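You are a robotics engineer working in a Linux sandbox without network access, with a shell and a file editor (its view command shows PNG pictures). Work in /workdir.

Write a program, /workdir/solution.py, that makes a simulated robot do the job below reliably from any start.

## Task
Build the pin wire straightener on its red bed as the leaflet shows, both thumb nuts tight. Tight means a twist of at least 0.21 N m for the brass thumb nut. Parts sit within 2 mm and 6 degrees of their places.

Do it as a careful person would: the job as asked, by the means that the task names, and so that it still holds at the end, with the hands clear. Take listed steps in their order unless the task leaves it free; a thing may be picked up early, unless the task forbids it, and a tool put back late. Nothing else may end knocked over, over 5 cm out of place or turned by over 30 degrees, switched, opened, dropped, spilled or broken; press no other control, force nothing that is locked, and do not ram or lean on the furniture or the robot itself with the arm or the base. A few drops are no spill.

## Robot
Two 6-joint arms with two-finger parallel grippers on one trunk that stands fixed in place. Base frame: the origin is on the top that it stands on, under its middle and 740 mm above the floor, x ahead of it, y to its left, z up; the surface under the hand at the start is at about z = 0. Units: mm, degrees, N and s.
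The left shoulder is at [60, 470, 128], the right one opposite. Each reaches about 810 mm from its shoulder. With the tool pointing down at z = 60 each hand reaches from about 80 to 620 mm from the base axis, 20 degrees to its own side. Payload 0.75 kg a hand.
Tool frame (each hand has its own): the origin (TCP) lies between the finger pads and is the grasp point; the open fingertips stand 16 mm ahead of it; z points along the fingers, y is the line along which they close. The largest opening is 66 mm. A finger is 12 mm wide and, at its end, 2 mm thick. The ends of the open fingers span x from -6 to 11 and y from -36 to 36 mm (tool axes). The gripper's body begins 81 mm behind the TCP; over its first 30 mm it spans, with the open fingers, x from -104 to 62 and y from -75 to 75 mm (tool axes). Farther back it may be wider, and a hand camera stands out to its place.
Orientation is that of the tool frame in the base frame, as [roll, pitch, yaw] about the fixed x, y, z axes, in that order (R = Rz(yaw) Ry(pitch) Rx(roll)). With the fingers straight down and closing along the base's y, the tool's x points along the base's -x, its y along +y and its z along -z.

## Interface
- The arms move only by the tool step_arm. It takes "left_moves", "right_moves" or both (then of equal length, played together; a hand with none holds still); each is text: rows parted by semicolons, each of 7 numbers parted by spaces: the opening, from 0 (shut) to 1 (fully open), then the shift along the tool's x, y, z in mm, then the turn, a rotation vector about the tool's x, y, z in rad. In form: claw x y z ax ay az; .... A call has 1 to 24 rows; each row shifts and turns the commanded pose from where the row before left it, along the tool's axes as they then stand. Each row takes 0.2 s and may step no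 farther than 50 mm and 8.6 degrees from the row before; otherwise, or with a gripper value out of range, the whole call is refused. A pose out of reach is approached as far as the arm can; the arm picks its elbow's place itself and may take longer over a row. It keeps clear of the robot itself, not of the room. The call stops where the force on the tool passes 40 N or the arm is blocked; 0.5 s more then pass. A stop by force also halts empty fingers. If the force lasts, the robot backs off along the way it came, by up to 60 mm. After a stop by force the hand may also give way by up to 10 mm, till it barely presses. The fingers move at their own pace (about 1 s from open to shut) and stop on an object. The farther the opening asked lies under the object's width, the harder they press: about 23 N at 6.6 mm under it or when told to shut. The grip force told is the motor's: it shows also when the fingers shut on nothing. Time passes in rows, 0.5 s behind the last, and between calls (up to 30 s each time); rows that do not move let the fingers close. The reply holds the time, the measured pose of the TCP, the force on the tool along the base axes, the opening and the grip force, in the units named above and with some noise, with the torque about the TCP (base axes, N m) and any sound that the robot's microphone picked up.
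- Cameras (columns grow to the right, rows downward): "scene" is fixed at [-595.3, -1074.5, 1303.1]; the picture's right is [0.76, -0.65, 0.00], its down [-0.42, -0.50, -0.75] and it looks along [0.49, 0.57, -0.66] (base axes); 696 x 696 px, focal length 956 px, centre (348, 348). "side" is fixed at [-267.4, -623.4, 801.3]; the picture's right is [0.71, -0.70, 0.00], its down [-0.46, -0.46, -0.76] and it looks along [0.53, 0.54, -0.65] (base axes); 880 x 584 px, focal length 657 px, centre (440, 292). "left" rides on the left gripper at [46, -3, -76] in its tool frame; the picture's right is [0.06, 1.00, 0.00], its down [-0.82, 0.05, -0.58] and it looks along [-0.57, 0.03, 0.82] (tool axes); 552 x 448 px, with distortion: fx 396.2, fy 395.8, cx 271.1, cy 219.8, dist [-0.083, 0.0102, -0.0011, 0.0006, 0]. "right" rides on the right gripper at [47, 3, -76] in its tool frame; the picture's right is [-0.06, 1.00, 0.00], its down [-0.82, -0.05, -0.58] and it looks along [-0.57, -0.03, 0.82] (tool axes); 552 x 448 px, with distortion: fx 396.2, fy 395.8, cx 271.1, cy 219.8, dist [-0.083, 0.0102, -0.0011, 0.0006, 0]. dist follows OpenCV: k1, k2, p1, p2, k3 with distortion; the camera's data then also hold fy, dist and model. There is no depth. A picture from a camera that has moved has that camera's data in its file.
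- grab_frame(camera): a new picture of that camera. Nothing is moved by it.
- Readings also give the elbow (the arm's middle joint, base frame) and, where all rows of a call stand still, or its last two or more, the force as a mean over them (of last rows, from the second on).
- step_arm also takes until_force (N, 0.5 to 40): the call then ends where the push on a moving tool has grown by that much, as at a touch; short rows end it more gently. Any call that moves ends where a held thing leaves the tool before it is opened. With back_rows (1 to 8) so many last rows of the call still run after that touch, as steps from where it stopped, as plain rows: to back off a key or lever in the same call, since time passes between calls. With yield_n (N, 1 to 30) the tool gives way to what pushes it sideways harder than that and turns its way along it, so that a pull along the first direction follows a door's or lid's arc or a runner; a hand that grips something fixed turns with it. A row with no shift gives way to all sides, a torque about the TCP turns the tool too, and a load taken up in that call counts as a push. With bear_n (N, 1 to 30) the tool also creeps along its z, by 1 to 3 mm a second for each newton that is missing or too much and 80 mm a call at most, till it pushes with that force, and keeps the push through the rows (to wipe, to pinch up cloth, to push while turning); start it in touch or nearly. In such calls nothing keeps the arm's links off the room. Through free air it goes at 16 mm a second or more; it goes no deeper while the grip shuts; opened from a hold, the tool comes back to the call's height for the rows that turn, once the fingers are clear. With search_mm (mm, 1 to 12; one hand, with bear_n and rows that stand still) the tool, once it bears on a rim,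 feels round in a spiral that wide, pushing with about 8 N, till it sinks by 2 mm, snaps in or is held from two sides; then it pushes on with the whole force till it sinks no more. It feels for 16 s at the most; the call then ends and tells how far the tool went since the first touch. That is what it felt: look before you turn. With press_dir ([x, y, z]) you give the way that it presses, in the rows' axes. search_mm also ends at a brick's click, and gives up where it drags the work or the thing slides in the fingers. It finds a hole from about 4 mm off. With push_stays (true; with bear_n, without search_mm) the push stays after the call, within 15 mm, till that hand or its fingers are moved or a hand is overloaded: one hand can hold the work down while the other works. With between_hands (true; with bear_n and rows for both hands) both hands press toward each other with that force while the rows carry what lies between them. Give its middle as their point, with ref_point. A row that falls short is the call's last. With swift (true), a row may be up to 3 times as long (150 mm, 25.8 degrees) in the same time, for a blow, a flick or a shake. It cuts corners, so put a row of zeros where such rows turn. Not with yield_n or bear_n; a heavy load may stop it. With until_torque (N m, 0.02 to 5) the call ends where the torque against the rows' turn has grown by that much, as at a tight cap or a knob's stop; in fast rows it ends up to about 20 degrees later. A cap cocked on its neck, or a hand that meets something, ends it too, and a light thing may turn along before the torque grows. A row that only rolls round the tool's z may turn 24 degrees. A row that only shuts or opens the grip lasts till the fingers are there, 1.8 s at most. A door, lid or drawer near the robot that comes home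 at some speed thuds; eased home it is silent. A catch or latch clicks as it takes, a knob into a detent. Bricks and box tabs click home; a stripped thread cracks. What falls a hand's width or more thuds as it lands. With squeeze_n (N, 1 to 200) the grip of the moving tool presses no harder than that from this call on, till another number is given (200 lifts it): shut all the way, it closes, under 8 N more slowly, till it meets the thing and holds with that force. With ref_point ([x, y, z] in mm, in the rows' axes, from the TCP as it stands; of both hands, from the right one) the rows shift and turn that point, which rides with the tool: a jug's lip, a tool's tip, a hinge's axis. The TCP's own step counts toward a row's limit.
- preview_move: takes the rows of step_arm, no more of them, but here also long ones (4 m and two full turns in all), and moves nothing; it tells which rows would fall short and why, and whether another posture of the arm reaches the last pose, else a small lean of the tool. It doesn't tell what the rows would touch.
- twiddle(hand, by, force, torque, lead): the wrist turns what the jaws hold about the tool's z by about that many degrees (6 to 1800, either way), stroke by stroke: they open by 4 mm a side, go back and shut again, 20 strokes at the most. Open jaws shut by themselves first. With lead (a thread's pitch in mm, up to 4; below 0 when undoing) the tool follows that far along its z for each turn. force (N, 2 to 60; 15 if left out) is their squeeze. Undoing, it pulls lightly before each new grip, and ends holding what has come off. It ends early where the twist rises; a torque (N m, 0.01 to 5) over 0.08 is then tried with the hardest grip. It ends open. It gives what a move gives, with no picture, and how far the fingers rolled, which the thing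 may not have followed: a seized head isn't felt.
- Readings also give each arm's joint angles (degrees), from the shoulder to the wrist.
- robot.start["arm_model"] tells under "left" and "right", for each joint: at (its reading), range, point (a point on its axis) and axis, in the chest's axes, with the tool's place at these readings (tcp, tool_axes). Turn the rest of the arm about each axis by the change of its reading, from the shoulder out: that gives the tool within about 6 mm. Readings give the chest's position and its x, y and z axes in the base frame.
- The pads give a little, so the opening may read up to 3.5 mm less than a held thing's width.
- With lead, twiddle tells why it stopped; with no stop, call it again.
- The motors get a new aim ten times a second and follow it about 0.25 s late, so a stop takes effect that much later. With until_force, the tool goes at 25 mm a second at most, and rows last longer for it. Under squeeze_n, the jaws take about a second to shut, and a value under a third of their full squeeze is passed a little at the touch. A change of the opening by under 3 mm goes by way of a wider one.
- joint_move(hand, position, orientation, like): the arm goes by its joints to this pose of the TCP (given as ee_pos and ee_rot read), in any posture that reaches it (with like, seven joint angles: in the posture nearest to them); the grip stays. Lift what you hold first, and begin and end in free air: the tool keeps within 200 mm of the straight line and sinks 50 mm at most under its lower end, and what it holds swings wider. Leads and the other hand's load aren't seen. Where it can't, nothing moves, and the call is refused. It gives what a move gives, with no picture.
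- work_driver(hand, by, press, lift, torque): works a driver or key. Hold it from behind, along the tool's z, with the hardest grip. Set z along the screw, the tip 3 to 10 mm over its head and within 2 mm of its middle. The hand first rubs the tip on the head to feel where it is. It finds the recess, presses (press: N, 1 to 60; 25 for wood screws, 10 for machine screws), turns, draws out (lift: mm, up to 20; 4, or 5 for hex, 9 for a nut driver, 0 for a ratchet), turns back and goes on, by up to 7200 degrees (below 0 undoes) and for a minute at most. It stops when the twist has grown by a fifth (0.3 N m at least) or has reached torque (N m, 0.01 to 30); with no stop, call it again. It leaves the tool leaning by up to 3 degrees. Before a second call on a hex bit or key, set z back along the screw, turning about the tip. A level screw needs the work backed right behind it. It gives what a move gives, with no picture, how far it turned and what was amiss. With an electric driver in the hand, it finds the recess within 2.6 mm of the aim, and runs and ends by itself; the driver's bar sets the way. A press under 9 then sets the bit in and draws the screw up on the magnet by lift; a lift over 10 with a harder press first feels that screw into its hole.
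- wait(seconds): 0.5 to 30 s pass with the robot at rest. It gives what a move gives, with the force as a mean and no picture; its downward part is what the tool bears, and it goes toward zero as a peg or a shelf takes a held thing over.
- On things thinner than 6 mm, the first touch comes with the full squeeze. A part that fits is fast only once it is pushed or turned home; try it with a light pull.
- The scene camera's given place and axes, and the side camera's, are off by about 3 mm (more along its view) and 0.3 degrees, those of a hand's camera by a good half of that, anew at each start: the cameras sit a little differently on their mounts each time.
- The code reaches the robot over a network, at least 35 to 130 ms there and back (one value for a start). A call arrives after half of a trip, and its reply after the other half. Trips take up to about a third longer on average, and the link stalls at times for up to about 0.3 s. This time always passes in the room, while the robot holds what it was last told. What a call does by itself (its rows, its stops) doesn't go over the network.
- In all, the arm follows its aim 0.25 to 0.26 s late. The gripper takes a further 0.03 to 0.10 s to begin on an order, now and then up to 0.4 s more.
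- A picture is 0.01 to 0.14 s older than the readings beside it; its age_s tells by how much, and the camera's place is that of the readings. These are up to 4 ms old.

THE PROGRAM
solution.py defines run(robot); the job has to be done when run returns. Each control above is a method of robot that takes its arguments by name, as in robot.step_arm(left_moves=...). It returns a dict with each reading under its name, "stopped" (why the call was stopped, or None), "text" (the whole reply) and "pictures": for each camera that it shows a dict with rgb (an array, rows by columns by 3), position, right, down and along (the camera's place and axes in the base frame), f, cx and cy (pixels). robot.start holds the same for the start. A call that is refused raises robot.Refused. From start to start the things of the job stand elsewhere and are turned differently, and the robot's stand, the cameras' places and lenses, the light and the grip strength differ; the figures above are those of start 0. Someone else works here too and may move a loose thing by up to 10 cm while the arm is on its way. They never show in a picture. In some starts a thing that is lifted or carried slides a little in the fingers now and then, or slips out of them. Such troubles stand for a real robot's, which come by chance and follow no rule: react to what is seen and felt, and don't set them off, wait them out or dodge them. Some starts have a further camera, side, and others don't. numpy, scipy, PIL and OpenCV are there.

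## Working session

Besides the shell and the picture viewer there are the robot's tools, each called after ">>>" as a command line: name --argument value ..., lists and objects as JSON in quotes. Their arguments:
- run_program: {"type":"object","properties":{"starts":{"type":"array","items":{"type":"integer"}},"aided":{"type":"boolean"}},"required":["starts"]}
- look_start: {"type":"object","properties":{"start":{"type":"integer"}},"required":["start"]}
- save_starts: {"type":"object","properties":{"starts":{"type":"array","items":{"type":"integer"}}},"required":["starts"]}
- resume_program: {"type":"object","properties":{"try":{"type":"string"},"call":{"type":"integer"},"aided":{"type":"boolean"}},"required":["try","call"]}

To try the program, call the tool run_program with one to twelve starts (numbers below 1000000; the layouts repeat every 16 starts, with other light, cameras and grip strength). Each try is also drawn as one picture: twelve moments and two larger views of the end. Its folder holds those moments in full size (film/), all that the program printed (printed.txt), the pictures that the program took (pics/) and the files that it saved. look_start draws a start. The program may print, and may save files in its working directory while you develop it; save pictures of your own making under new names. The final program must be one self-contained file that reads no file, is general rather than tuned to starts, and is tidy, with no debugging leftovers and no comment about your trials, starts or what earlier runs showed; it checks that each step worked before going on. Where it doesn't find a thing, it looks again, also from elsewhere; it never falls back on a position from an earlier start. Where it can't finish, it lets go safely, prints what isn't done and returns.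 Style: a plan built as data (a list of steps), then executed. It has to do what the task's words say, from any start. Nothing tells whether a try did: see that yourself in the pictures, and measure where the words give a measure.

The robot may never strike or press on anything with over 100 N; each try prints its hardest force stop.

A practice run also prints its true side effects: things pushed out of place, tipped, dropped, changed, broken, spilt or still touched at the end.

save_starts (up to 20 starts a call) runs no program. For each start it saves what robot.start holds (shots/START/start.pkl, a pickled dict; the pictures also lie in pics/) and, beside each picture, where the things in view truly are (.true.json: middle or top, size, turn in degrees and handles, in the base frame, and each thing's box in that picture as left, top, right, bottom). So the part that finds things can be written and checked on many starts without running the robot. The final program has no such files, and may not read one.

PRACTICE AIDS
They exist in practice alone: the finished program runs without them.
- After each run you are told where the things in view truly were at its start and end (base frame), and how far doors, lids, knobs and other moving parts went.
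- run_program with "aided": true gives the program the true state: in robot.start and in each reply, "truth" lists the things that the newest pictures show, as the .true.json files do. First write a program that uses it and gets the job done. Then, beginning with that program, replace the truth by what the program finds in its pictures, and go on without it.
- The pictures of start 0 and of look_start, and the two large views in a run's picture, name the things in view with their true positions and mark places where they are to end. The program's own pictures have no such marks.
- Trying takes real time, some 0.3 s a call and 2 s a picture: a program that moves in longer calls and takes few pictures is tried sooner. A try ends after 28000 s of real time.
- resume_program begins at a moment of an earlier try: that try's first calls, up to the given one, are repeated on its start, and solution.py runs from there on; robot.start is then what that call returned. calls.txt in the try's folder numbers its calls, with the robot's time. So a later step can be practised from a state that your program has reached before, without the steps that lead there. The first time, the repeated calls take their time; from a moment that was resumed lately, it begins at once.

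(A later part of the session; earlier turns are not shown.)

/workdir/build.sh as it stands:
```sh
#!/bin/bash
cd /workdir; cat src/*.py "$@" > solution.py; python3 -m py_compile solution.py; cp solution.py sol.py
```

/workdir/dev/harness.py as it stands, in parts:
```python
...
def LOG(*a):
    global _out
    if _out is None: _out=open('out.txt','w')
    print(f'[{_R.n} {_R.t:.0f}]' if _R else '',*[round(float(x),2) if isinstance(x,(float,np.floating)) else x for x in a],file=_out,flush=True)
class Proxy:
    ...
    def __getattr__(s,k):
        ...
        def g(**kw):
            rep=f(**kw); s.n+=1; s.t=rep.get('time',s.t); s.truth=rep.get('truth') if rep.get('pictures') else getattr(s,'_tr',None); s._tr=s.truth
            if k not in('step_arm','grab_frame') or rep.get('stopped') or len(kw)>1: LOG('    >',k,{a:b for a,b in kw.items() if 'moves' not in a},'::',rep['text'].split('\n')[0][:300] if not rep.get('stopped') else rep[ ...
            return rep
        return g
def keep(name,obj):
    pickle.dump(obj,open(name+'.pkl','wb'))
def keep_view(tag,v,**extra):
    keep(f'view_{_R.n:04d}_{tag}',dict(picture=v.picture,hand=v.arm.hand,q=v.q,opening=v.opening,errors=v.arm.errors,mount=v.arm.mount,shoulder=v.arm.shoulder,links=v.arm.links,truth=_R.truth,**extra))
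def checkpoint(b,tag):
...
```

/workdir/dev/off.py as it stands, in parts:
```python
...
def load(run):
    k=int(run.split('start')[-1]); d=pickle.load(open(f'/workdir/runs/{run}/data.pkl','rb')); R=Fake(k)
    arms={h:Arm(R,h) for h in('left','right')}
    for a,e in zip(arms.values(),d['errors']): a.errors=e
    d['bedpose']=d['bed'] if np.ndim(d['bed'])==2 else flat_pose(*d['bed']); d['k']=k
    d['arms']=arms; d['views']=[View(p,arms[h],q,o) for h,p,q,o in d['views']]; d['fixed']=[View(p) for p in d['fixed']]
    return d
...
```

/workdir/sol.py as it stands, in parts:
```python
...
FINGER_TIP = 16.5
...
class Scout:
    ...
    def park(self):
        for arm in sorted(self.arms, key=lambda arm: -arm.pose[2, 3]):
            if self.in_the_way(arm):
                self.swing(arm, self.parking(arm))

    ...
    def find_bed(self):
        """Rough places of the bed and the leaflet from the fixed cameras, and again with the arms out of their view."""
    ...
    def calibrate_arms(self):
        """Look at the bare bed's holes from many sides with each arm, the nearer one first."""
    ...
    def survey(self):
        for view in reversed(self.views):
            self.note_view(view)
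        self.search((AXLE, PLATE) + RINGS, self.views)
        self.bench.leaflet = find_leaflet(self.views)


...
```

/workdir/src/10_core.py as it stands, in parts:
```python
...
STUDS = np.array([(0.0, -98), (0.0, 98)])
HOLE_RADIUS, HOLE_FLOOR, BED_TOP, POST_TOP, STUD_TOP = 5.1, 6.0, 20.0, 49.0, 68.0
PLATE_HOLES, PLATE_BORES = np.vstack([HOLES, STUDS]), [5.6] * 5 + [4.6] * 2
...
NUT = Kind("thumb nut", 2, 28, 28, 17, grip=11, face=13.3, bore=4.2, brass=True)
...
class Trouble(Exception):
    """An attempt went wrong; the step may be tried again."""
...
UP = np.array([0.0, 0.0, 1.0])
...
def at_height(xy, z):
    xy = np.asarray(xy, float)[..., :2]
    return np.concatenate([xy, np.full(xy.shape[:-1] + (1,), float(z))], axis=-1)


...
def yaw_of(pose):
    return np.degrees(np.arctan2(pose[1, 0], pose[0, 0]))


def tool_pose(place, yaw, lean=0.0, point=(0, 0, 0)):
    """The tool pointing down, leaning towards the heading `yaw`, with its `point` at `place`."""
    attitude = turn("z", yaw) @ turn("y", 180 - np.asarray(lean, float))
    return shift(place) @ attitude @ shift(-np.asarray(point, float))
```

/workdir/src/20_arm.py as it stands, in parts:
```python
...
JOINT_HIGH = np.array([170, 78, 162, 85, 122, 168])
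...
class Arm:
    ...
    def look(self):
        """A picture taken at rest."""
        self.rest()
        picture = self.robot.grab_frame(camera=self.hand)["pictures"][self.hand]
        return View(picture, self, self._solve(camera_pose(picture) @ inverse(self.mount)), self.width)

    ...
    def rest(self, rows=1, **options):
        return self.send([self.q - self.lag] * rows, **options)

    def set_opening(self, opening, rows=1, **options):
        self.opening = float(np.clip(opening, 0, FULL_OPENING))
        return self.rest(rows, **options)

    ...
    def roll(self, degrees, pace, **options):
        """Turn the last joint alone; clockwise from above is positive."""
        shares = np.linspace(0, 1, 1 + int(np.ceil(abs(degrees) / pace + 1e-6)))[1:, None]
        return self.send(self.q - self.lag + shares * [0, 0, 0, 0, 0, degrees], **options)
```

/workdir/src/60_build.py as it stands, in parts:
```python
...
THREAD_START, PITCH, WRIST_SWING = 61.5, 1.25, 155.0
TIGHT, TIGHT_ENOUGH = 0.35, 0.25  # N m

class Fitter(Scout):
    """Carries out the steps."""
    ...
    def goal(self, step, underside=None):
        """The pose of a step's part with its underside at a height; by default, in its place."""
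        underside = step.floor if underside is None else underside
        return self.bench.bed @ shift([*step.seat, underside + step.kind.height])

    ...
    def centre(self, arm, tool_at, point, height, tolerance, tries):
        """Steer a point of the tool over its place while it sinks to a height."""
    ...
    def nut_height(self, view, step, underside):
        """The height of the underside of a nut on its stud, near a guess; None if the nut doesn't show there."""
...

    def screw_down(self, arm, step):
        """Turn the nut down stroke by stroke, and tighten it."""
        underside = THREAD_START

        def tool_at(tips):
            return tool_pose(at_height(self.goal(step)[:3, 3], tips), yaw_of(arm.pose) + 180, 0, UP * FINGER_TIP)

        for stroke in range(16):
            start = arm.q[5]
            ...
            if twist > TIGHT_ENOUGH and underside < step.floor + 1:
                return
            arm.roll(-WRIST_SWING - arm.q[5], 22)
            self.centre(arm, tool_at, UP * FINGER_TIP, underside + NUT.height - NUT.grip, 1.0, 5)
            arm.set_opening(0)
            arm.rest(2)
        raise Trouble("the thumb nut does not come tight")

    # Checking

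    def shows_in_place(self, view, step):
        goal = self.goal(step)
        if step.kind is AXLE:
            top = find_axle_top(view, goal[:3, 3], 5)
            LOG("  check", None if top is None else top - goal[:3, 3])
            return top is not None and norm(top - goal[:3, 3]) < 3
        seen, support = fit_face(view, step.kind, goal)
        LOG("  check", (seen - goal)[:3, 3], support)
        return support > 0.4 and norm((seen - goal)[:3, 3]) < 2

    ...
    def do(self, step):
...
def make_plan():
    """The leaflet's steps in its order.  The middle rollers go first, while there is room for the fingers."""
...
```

```bash
cd /workdir && grep -v "centre\|sink" runs/013_start17/out.txt | cut -c1-220 | head -120; ls runs/013_start17 | head -50; cat runs/013_start17/printed.txt | tail -5
```

```text
[903 0] STEP thumb nut at (0, -98) on the bed [ 225.63 -108.36   17.  ] 15.93 ('right', 0, 0, 60)
[903 0]   swing right [ 225.63 -108.36   77.5 ] 2 0.0 25.0
[906 972]   sight thumb nut [ 225.13 -109.06   17.  ] [ 225.45 -108.93   17.  ] 0.86
[915 981]   grip True 26.9 33.3 [-0.41 -1.81  2.37]
[917 982]   in hand [-0.04 -0.15 -0.  ] 0.91
[918 984]   swing right [ 282.81 -137.18  110.14] 4 -2.0 16.1
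[921 989]   hover [-0.01 -0.05 -0.  ] [ 0. -0.  0.] 0.97
[930 998]     > step_arm {'until_torque': 0.15} :: time: 997.5
[930 998]   stroke -3.22 154.68 None 0.0 [-0.3, -1.7, 5.6] 26.9
[933 1000]   nut 60.89 1.0 0.26
[938 1011]     > step_arm {'until_torque': 0.15} :: time: 1010.7
[938 1011]   stroke -154.93 154.88 None 0.01 [-0.4, -0.4, -5.7] 26.2
[941 1013]   nut 59.34 1.0 0.54
[945 1023]     > step_arm {'until_torque': 0.15} :: time: 1022.8
[945 1023]   stroke -154.55 153.88 None 0.01 [3.0, 4.0, -6.7] 26.4
[948 1025]   nut 58.6 1.0 0.33
[953 1036]     > step_arm {'until_torque': 0.15} :: time: 1035.9
[953 1036]   stroke -153.93 154.76 None 0.02 [2.0, 3.0, -0.4] 26.9
[956 1038]   nut 57.94 1.0 0.38
[961 1048]     > step_arm {'until_torque': 0.15} :: time: 1048.4
[961 1048]   stroke -155.43 154.1 None 0.04 [-2.7, -3.0, 3.3] 26.7
[964 1050]   nut 56.85 1.0 0.57
[969 1061]     > step_arm {'until_torque': 0.15} :: time: 1060.8
[969 1061]   stroke -154.57 154.65 None 0.02 [3.9, 3.8, -1.7] 26.0
[972 1063]   nut 55.46 1.0 0.41
[976 1073]     > step_arm {'until_torque': 0.15} :: time: 1072.9
[976 1073]   stroke -154.13 154.37 None 0.04 [0.9, 2.8, -3.5] 26.9
[979 1075]   nut 53.96 1.0 0.39
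[985 1085]     > step_arm {'until_torque': 0.15} :: stopped in row 11 (right hand): the torque grew by the amount asked; the commanded pose is now the measured one
[985 1085]   stroke -154.89 10.08 stopped in row 11 (right hand): the torque grew by the amount asked; the commanded pose is now the measured one -0.04 [-0.6, 0.0, 0.9] 26.4
[986 1086]    tighten 10.26 0.04 [-0.2, -1.0, 1.5]
[987 1087]    tighten 11.34 0.08 [-1.4, -1.6, 1.4]
[988 1088]    tighten 12.84 0.12 [-0.1, -0.9, 0.5]
[989 1089]    tighten 14.2 0.14 [0.6, -1.2, -0.2]
[990 1090]    tighten 15.5 0.15 [-0.5, 0.7, 1.2]
[991 1091]    tighten 17.06 0.16 [1.2, -0.9, -0.1]
[992 1092]    tighten 18.17 0.19 [-0.1, -0.6, 0.6]
[993 1093]    tighten 19.63 0.18 [-0.2, -2.0, -1.0]
[994 1094]    tighten 21.03 0.22 [-0.2, -0.7, 0.2]
[995 1095]    tighten 22.72 0.18 [0.7, 0.1, 3.3]
[998 1097]   nut 53.41 0.79 0.38
[1002 1103]     > step_arm {'until_torque': 0.15} :: stopped in row 2 (right hand): the torque grew by the amount asked; the commanded pose is now the measured one
[1002 1103]   stroke -154.47 -147.83 stopped in row 2 (right hand): the torque grew by the amount asked; the commanded pose is now the measured one -0.31 [0.8, 1.5, 0.5] 26.4
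[1003 1104]    tighten -148.12 -0.1 [-0.4, 0.2, -0.1]
[1004 1105]    tighten -147.84 0.07 [1.4, 0.7, -0.3]
[1005 1106]    tighten -147.25 0.2 [0.8, 1.5, 0.7]
[1006 1107]    tighten -145.91 0.19 [2.6, 2.6, 2.1]
[1007 1108]    tighten -144.67 0.25 [1.5, 2.9, 2.3]
[1008 1109]    tighten -143.37 0.26 [0.4, 0.9, 1.9]
[1009 1110]    tighten -141.93 0.28 [0.5, -0.1, 0.8]
[1010 1111]    tighten -140.74 0.29 [0.9, -0.4, 1.1]
[1011 1112]    tighten -139.6 0.38 [0.7, 0.2, 0.0]
[1014 1114]   nut 53.88 0.81 0.08
[1018 1118]   check [0.51 0.3  0.  ] 0.73
[1018 1118] STEP thumb nut at (0, 98) on the bed [380.96  -6.84  17.  ] 20.99 ('left', 0, 300, 300)
[1018 1118]   swing right [ 300. -440.  260.] 0 0.0 25.0
[1020 1127]   swing left [380.96  -6.84  77.5 ] 4 0.0 25.0
[1023 1132]   sight thumb nut [381.14  -6.72  17.  ] [381.14  -6.67  17.  ] 0.96
[1032 1141]   grip True 26.7 33.1 [-0.19  0.06  2.13]
[1034 1142]   in hand [-0.3   0.24 -0.  ] 0.96
[1035 1144]   swing left [281.86  57.82 110.36] 2 0.0 24.2
[1038 1147]   hover [ 0.   -0.01 -0.  ] [0. 0. 0.] 0.92
[1049 1158]     > step_arm {'until_torque': 0.15} :: time: 1157.7
[1049 1158]   stroke -3.41 154.53 None 0.01 [-0.2, 0.6, 10.8] 26.5
[1052 1160]   nut 60.56 0.96 0.49
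[1058 1171]     > step_arm {'until_torque': 0.15} :: time: 1171.1
[1058 1171]   stroke -154.95 154.58 None 0.02 [2.3, -3.5, -6.7] 26.8
[1061 1173]   nut 59.52 0.98 0.48
[1066 1184]     > step_arm {'until_torque': 0.15} :: time: 1183.6
[1066 1184]   stroke -155.03 154.76 None 0.03 [1.3, -3.9, -0.8] 26.6
[1069 1185]   nut 58.39 0.97 0.79
[1074 1196]     > step_arm {'until_torque': 0.15} :: time: 1196.1
[1074 1196]   stroke -154.83 154.49 None 0.05 [-0.7, -0.2, -0.3] 26.3
[1077 1198]   nut 57.55 0.98 0.56
[1083 1209]     > step_arm {'until_torque': 0.15} :: time: 1209.3
[1083 1209]   stroke -154.73 154.22 None 0.04 [2.3, -6.1, -1.7] 26.4
[1086 1211]   nut 56.05 0.94 0.56
[1092 1223]     > step_arm {'until_torque': 0.15} :: time: 1223.0
[1092 1223]   stroke -154.55 154.69 None 0.06 [0.6, -3.4, 6.3] 26.8
[1095 1225]   nut 55.17 0.97 0.46
[1102 1238]     > step_arm {'until_torque': 0.15} :: time: 1237.8
[1102 1238]   stroke -155.19 154.78 None 0.03 [1.1, -1.3, 0.6] 26.2
[1105 1240]   nut 54.16 0.87 0.79
[1109 1248]     > step_arm {'until_torque': 0.15} :: stopped in row 11 (left hand): the torque grew by the amount asked; the commanded pose is now the measured one
[1109 1248]   stroke -154.47 13.12 stopped in row 11 (left hand): the torque grew by the amount asked; the commanded pose is now the measured one -0.18 [-0.3, 0.7, 1.3] 26.2
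[1110 1249]    tighten 12.82 0.01 [-0.8, 3.8, -0.5]
[1111 1250]    tighten 13.19 0.19 [-1.1, 1.4, 0.4]
[1112 1251]    tighten 14.16 0.2 [-1.2, 1.6, 0.1]
[1113 1252]    tighten 15.47 0.29 [-0.7, 1.5, 0.4]
[1114 1253]    tighten 16.75 0.24 [-0.6, -0.9, 1.7]
[1115 1254]    tighten 18.15 0.28 [-0.9, 1.6, -0.3]
[1116 1255]    tighten 19.53 0.32 [-1.6, 1.5, 0.4]
[1117 1256]    tighten 20.81 0.36 [-1.3, 1.2, -0.2]
[1120 1259]   nut 54.02 0.86 0.08
[1124 1263]   check [0.07 0.4  0.  ] 0.93
[1124 1263]   swing left [300. 440. 260.] 0 0.0 25.0
calls.txt
ck_0929_nut.pkl
ck_1018_step16.pkl
ck_1048_nut.pkl
ck_1124_step17.pkl
film
film.png
out.txt
pics
printed.txt
solution.py
trace.pkl
view_0906_look_thumb nut.pkl
view_0917_shut_thumb nut.pkl
view_0921_hover_thumb nut.pkl
view_0933_stroke.pkl
view_0941_stroke.pkl
view_0948_stroke.pkl
view_0956_stroke.pkl
view_0964_stroke.pkl
view_0972_stroke.pkl
view_0979_stroke.pkl
view_0998_stroke.pkl
view_1014_stroke.pkl
view_1018_done_thumb nut.pkl
view_1023_look_thumb nut.pkl
view_1034_shut_thumb nut.pkl
view_1038_hover_thumb nut.pkl
view_1052_stroke.pkl
view_1061_stroke.pkl
view_1069_stroke.pkl
view_1077_stroke.pkl
view_1086_stroke.pkl
view_1095_stroke.pkl
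view_1105_stroke.pkl
view_1120_stroke.pkl
view_1124_done_thumb nut.pkl
```

View /workdir/runs/013_start17/film.png

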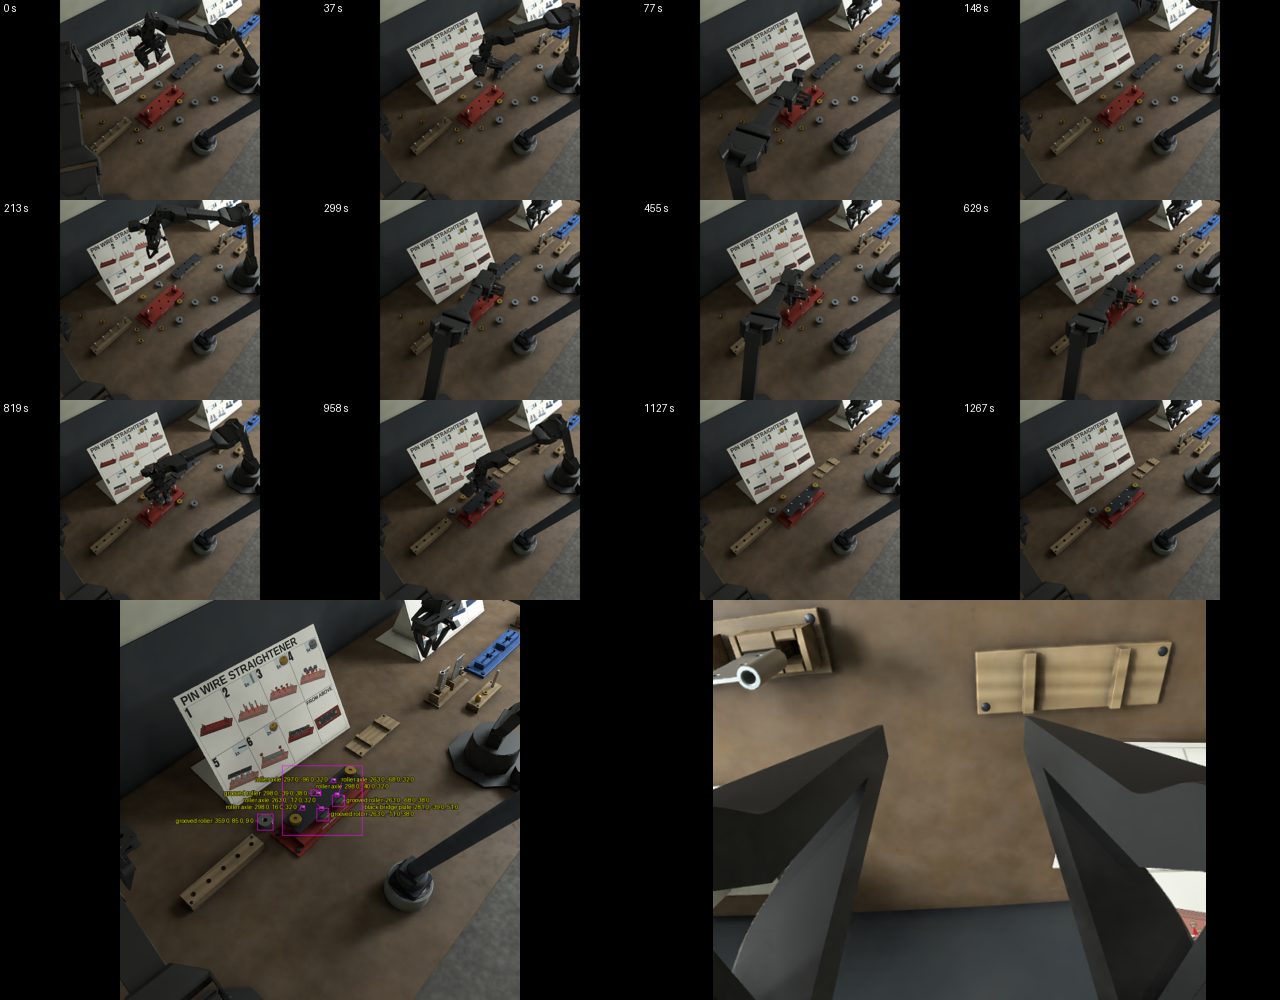

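```bash
cd /workdir && cat > /tmp/a.py <<'E'
import pickle,glob
for f in sorted(glob.glob('runs/011_start17/view_0[89]*'))+sorted(glob.glob('runs/013_start17/view_09[02]*')):
    d=pickle.load(open(f,'rb')); t=d['truth'] or []
    print(f.split('/',1)[1][:45],[[round(v) for v in x['centre']] for x in t if 'grooved' in x['name']])
E
python3 /tmp/a.py; grep -n "STEP" runs/011_start17/out.txt | tail -9 | cut -c1-150; head -5 runs/013_start17/calls.txt | cut -c1-200; ls runs/013_start17/film
```

```text
011_start17/view_0806_down_roller.pkl [[263, -11, 38], [298, -39, 38], [263, -67, 38], [298, -95, 38], [163, -156, 9]]
011_start17/view_0810_done_roller.pkl [[263, -11, 38], [298, -39, 38], [263, -67, 38], [298, -95, 38], [163, -156, 9]]
011_start17/view_0816_look_roller.pkl [[263, -11, 38], [298, -39, 38], [263, -67, 38], [298, -95, 38], [163, -156, 9]]
011_start17/view_0828_open_roller.pkl [[263, -11, 38], [298, -39, 38], [263, -67, 38], [298, -95, 38], [163, -156, 9]]
011_start17/view_0832_shut_roller.pkl [[263, -11, 38], [298, -39, 38], [263, -67, 38], [298, -95, 38], [165, -156, 9]]
011_start17/view_0835_lift_roller.pkl [[263, -11, 38], [298, -39, 38], [263, -67, 38], [298, -95, 38], [165, -155, 58]]
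011_start17/view_0838_hover_roller.pkl [[263, -11, 38], [298, -39, 38], [263, -67, 38], [298, -95, 38], [301, 18, 84]]
011_start17/view_0847_aim_roller.pkl [[263, -11, 38], [298, -39, 38], [263, -67, 38], [298, -95, 38], [297, 17, 68]]
011_start17/view_0861_down_roller.pkl [[263, -11, 38], [298, -39, 38], [263, -67, 38], [298, -95, 38], [298, 16, 38]]
011_start17/view_0865_done_roller.pkl [[263, -11, 38], [298, -39, 38], [263, -67, 38], [298, -95, 38], [297, 16, 38]]
011_start17/view_0868_look_bridge plate.pkl [[263, -11, 38], [298, -39, 38], [263, -67, 38], [298, -95, 38], [297, 16, 38]]
011_start17/view_0874_open_bridge plate.pkl [[263, -11, 38], [298, -39, 38], [263, -67, 38], [298, -95, 38], [297, 16, 38]]
011_start17/view_0878_shut_bridge plate.pkl [[263, -11, 38], [298, -39, 38], [263, -67, 38], [298, -95, 38], [297, 16, 38]]
011_start17/view_0881_lift_bridge plate.pkl [[263, -11, 38], [298, -39, 38], [263, -67, 38], [298, -95, 38], [297, 16, 38]]
011_start17/view_0884_hover_bridge plate.pkl [[263, -11, 38], [298, -39, 38], [263, -67, 38], [298, -95, 38], [297, 16, 38]]
011_start17/view_0891_aim_bridge plate.pkl [[263, -11, 38], [298, -39, 38], [263, -67, 38], [298, -95, 38], [297, 16, 38]]
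011_start17/view_0899_down_bridge plate.pkl [[263, -11, 38], [298, -39, 38], [263, -67, 38], [298, -95, 38], [297, 16, 38]]
011_start17/view_0903_done_bridge plate.pkl [[263, -11, 38], [298, -39, 38], [263, -67, 38], [298, -95, 38], [297, 16, 38]]
011_start17/view_0906_look_thumb nut.pkl [[263, -11, 38], [298, -39, 38], [263, -67, 38], [298, -95, 38], [297, 16, 38]]
011_start17/view_0913_open_thumb nut.pkl [[263, -11, 38], [298, -39, 38], [263, -67, 38], [298, -95, 38], [297, 16, 38]]
011_start17/view_0917_shut_thumb nut.pkl [[263, -11, 38], [298, -39, 38], [263, -67, 38], [298, -95, 38], [297, 16, 38]]
011_start17/view_0920_lift_thumb nut.pkl [[263, -11, 38], [298, -39, 38], [263, -67, 38], [298, -95, 38], [297, 16, 38]]
011_start17/view_0923_hover_thumb nut.pkl [[263, -11, 38], [298, -39, 38], [263, -67, 38], [298, -95, 38], [297, 16, 38]]
011_start17/view_0934_aim_thumb nut.pkl [[263, -11, 38], [298, -39, 38], [263, -67, 38], [298, -95, 38], [297, 16, 38]]
011_start17/view_0944_down_thumb nut.pkl [[263, -11, 38], [298, -39, 38], [263, -67, 38], [298, -95, 38], [297, 16, 38]]
011_start17/view_0947_twiddle.pkl [[263, -11, 38], [298, -39, 38], [263, -68, 38], [298, -95, 38], [297, 16, 38]]
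011_start17/view_0950_twiddle.pkl [[263, -11, 38], [298, -39, 38], [263, -68, 38], [298, -95, 38], [297, 16, 38]]
011_start17/view_0953_twiddle.pkl [[263, -11, 38], [298, -39, 38], [263, -68, 38], [298, -95, 38], [297, 16, 38]]
011_start17/view_0957_done_thumb nut.pkl [[263, -11, 38], [298, -39, 38], [263, -68, 38], [298, -95, 38], [297, 16, 38]]
011_start17/view_0961_look_thumb nut.pkl [[263, -11, 38], [298, -39, 38], [263, -68, 38], [298, -95, 38], [297, 16, 38]]
011_start17/view_0969_open_thumb nut.pkl [[263, -11, 38], [298, -39, 38], [263, -68, 38], [298, -95, 38], [297, 16, 38]]
011_start17/view_0973_shut_thumb nut.pkl [[263, -11, 38], [298, -39, 38], [263, -68, 38], [298, -95, 38], [297, 16, 38]]
011_start17/view_0976_lift_thumb nut.pkl [[263, -11, 38], [298, -39, 38], [263, -68, 38], [298, -95, 38], [297, 16, 38]]
011_start17/view_0979_hover_thumb nut.pkl [[263, -11, 38], [298, -39, 38], [263, -68, 38], [298, -95, 38], [297, 16, 38]]
011_start17/view_0984_aim_thumb nut.pkl [[263, -11, 38], [298, -39, 38], [263, -68, 38], [298, -95, 38], [297, 16, 38]]
011_start17/view_0992_down_thumb nut.pkl [[263, -11, 38], [298, -39, 38], [263, -68, 38], [298, -95, 38], [297, 16, 38]]
011_start17/view_0995_twiddle.pkl [[263, -11, 38], [298, -39, 38], [263, -68, 38], [298, -95, 38], [297, 16, 38]]
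011_start17/view_0998_twiddle.pkl [[263, -11, 38], [298, -39, 38], [263, -68, 38], [298, -95, 38], [297, 16, 38]]
013_start17/view_0906_look_thumb nut.pkl [[263, -11, 38], [298, -39, 38], [263, -68, 38], [297, -96, 38], [359, 85, 9]]
013_start17/view_0921_hover_thumb nut.pkl [[263, -11, 38], [298, -39, 38], [263, -68, 38], [297, -96, 38], [359, 85, 9]]
446:[609 682] STEP roller at (17.5, 0) [ 380.09 -126.86   18.  ] [('right', 0, 75, 5.0), ('right', 0, 0, 5.7)]
483:[658 731] STEP roller at (-17.5, -28) [158.2  -24.77  18.  ] [('right', 0, 75, 4.7), ('right', 0, 7, 5.5)]
515:[704 774] STEP roller at (-17.5, 28) [ 165.36 -156.61   18.  ] [('right', 0, 75, 4.7), ('right', 0, 352, 7.5)]
532:[726 799] STEP roller at (-17.5, 28) [ 104.28 -238.77   18.  ] [('right', 0, 82, 4.6), ('right', 0, 352, 7.5)]
561:[767 839] STEP roller at (17.5, -56) [ 211.64 -451.91   18.  ] [('right', 0, 7, 6.8), ('right', 0, 105, 6.3)]
593:[813 887] STEP roller at (17.5, 56) [ 166.14 -155.26   18.  ] [('right', 5, 75, 5.2), ('right', 5, 60, 8.9)]
631:[865 934] STEP bridge plate at (0, 0) [ 352.85 -330.6    24.  ] [('right', 0, 180, 5.6), ('right', 0, 180, 7.8)]
657:[903 970] STEP thumb nut at (0, -98) [ 225.63 -108.36   17.  ] [('right', 0, 0, 12.2), ('right', 0, 60, 4.7)]
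694:[957 1218] STEP thumb nut at (0, 98) [380.96  -6.84  17.  ] [('left', 0, 300, 12.0), ('left', 0, 300, 4.7)]
1 3.5 s step_arm
2 7.0 s step_arm
3 7.1 s grab_frame
4 7.2 s grab_frame
5 10.7 s step_arm
00_0s.png
01_37s.png
02_77s.png
03_148s.png
04_213s.png
05_299s.png
06_455s.png
07_629s.png
08_819s.png
09_958s.png
10_1127s.png
11_1267s.png
```

```bash
cd /workdir
python3 - <<'E'
import re
p='src/10_core.py'; s=open(p).read()
s=s.replace("= 5.1, 6.0, 20.0, 49.0, 68.0","= 5.1, 6.0, 20.0, 48.0, 68.0"); open(p,'w').write(s)
p='src/60_build.py'; s=open(p).read()
old=s[s.index("    def screw_down(self, arm, step):"):s.index("    # Checking")]
new='''    def tighten(self, arm):
        """Turn the seated nut on in small steps until the twist is high or the fingers slide; gives the twist."""
        twists = [0.0, 0.0]
        while len(twists) < 24 and np.mean(twists[-3:]) < TIGHT and arm.q[5] < JOINT_HIGH[5] - 3:
            arm.roll(2, 1.1)
            twists.append(arm.twist)
        LOG("   tighten", arm.q[5], np.array(twists[2:]), arm.reply[arm.hand + "_finger_force"])
        return np.mean(twists[-3:])

    def screw_down(self, arm, step):
        """Turn the nut down stroke by stroke, and tighten it."""
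        underside = THREAD_START

        def tool_at(tips):
            return tool_pose(at_height(self.goal(step)[:3, 3], tips), yaw_of(arm.pose) + 180, 0, UP * FINGER_TIP)

        for stroke in range(16):
            start = arm.q[5]
            stopped = arm.roll(WRIST_SWING - start, 20, until_torque=0.15)["stopped"]
            LOG("  stroke", start, arm.q[5], bool(stopped), arm.twist, arm.reply[arm.hand + "_contact_force"], arm.width)
            underside = max(step.floor, underside - PITCH * (arm.q[5] - start) / 360)
            twist = self.tighten(arm) if stopped and underside < step.floor + 2 else 0.0
            arm.set_opening(NUT.width + 16)
            view = arm.look()
            keep_view("stroke", view, part=self.goal(step, underside))
            seen = self.nut_height(view, step, underside)
            underside = underside if seen is None else seen
            if twist > TIGHT_ENOUGH and underside < step.floor + 1.2:
                return
            arm.roll(-WRIST_SWING - arm.q[5], 22)
            self.centre(arm, tool_at, UP * FINGER_TIP, underside + NUT.height - NUT.grip, 1.0, 5)
            arm.set_opening(0)
            arm.rest(2)
        raise Trouble("the thumb nut does not come tight")

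'''
s=s.replace(old,new).replace("TIGHT, TIGHT_ENOUGH = 0.35, 0.25","TIGHT, TIGHT_ENOUGH = 0.38, 0.28").replace("return support > 0.4 and norm","return support > 0.3 and norm")
open(p,'w').write(s)
p='dev/harness.py'; s=open(p).read()
s=s.replace("            return rep\n","            for l in rep['text'].split('\\n'):\n                if any(w in l for w in('sound','heard','microphone','thud','click','crack')): LOG('    SOUND',l[:200],[k for k in rep if 'sound' in k or 'hear' in k])\n            return rep\n")
open(p,'w').write(s)
E
cat > dev/t_all.py <<'E'
def run(robot):
    global _R
    _R=robot=Proxy(robot); b=Fitter(robot); i=-1
    try:
        b.find_bed(); b.calibrate_arms(); b.survey(); checkpoint(b,'survey')
        for p in b.bench.parts: LOG(p.kind.name,p.place,p.quality)
        for i,step in enumerate(make_plan()):
            try: b.do(step)
            except Trouble as e:
                print('trouble',i,e)
                if any(a.held for a in b.arms) or i>=15: break
            checkpoint(b,f'step{i}')
        b.park()
    except Trouble as e: print('trouble',i,e)
    except Exception: print('crash',i); LOG(traceback.format_exc())
    finally: keep('trace',_T)
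E
./build.sh dev/harness.py dev/t_all.py; df -h /workdir | tail -1; du -sh runs; nproc
```

```text
/dev/vda        252G  3.4G   78G   5% /
1.9G	runs
2
```

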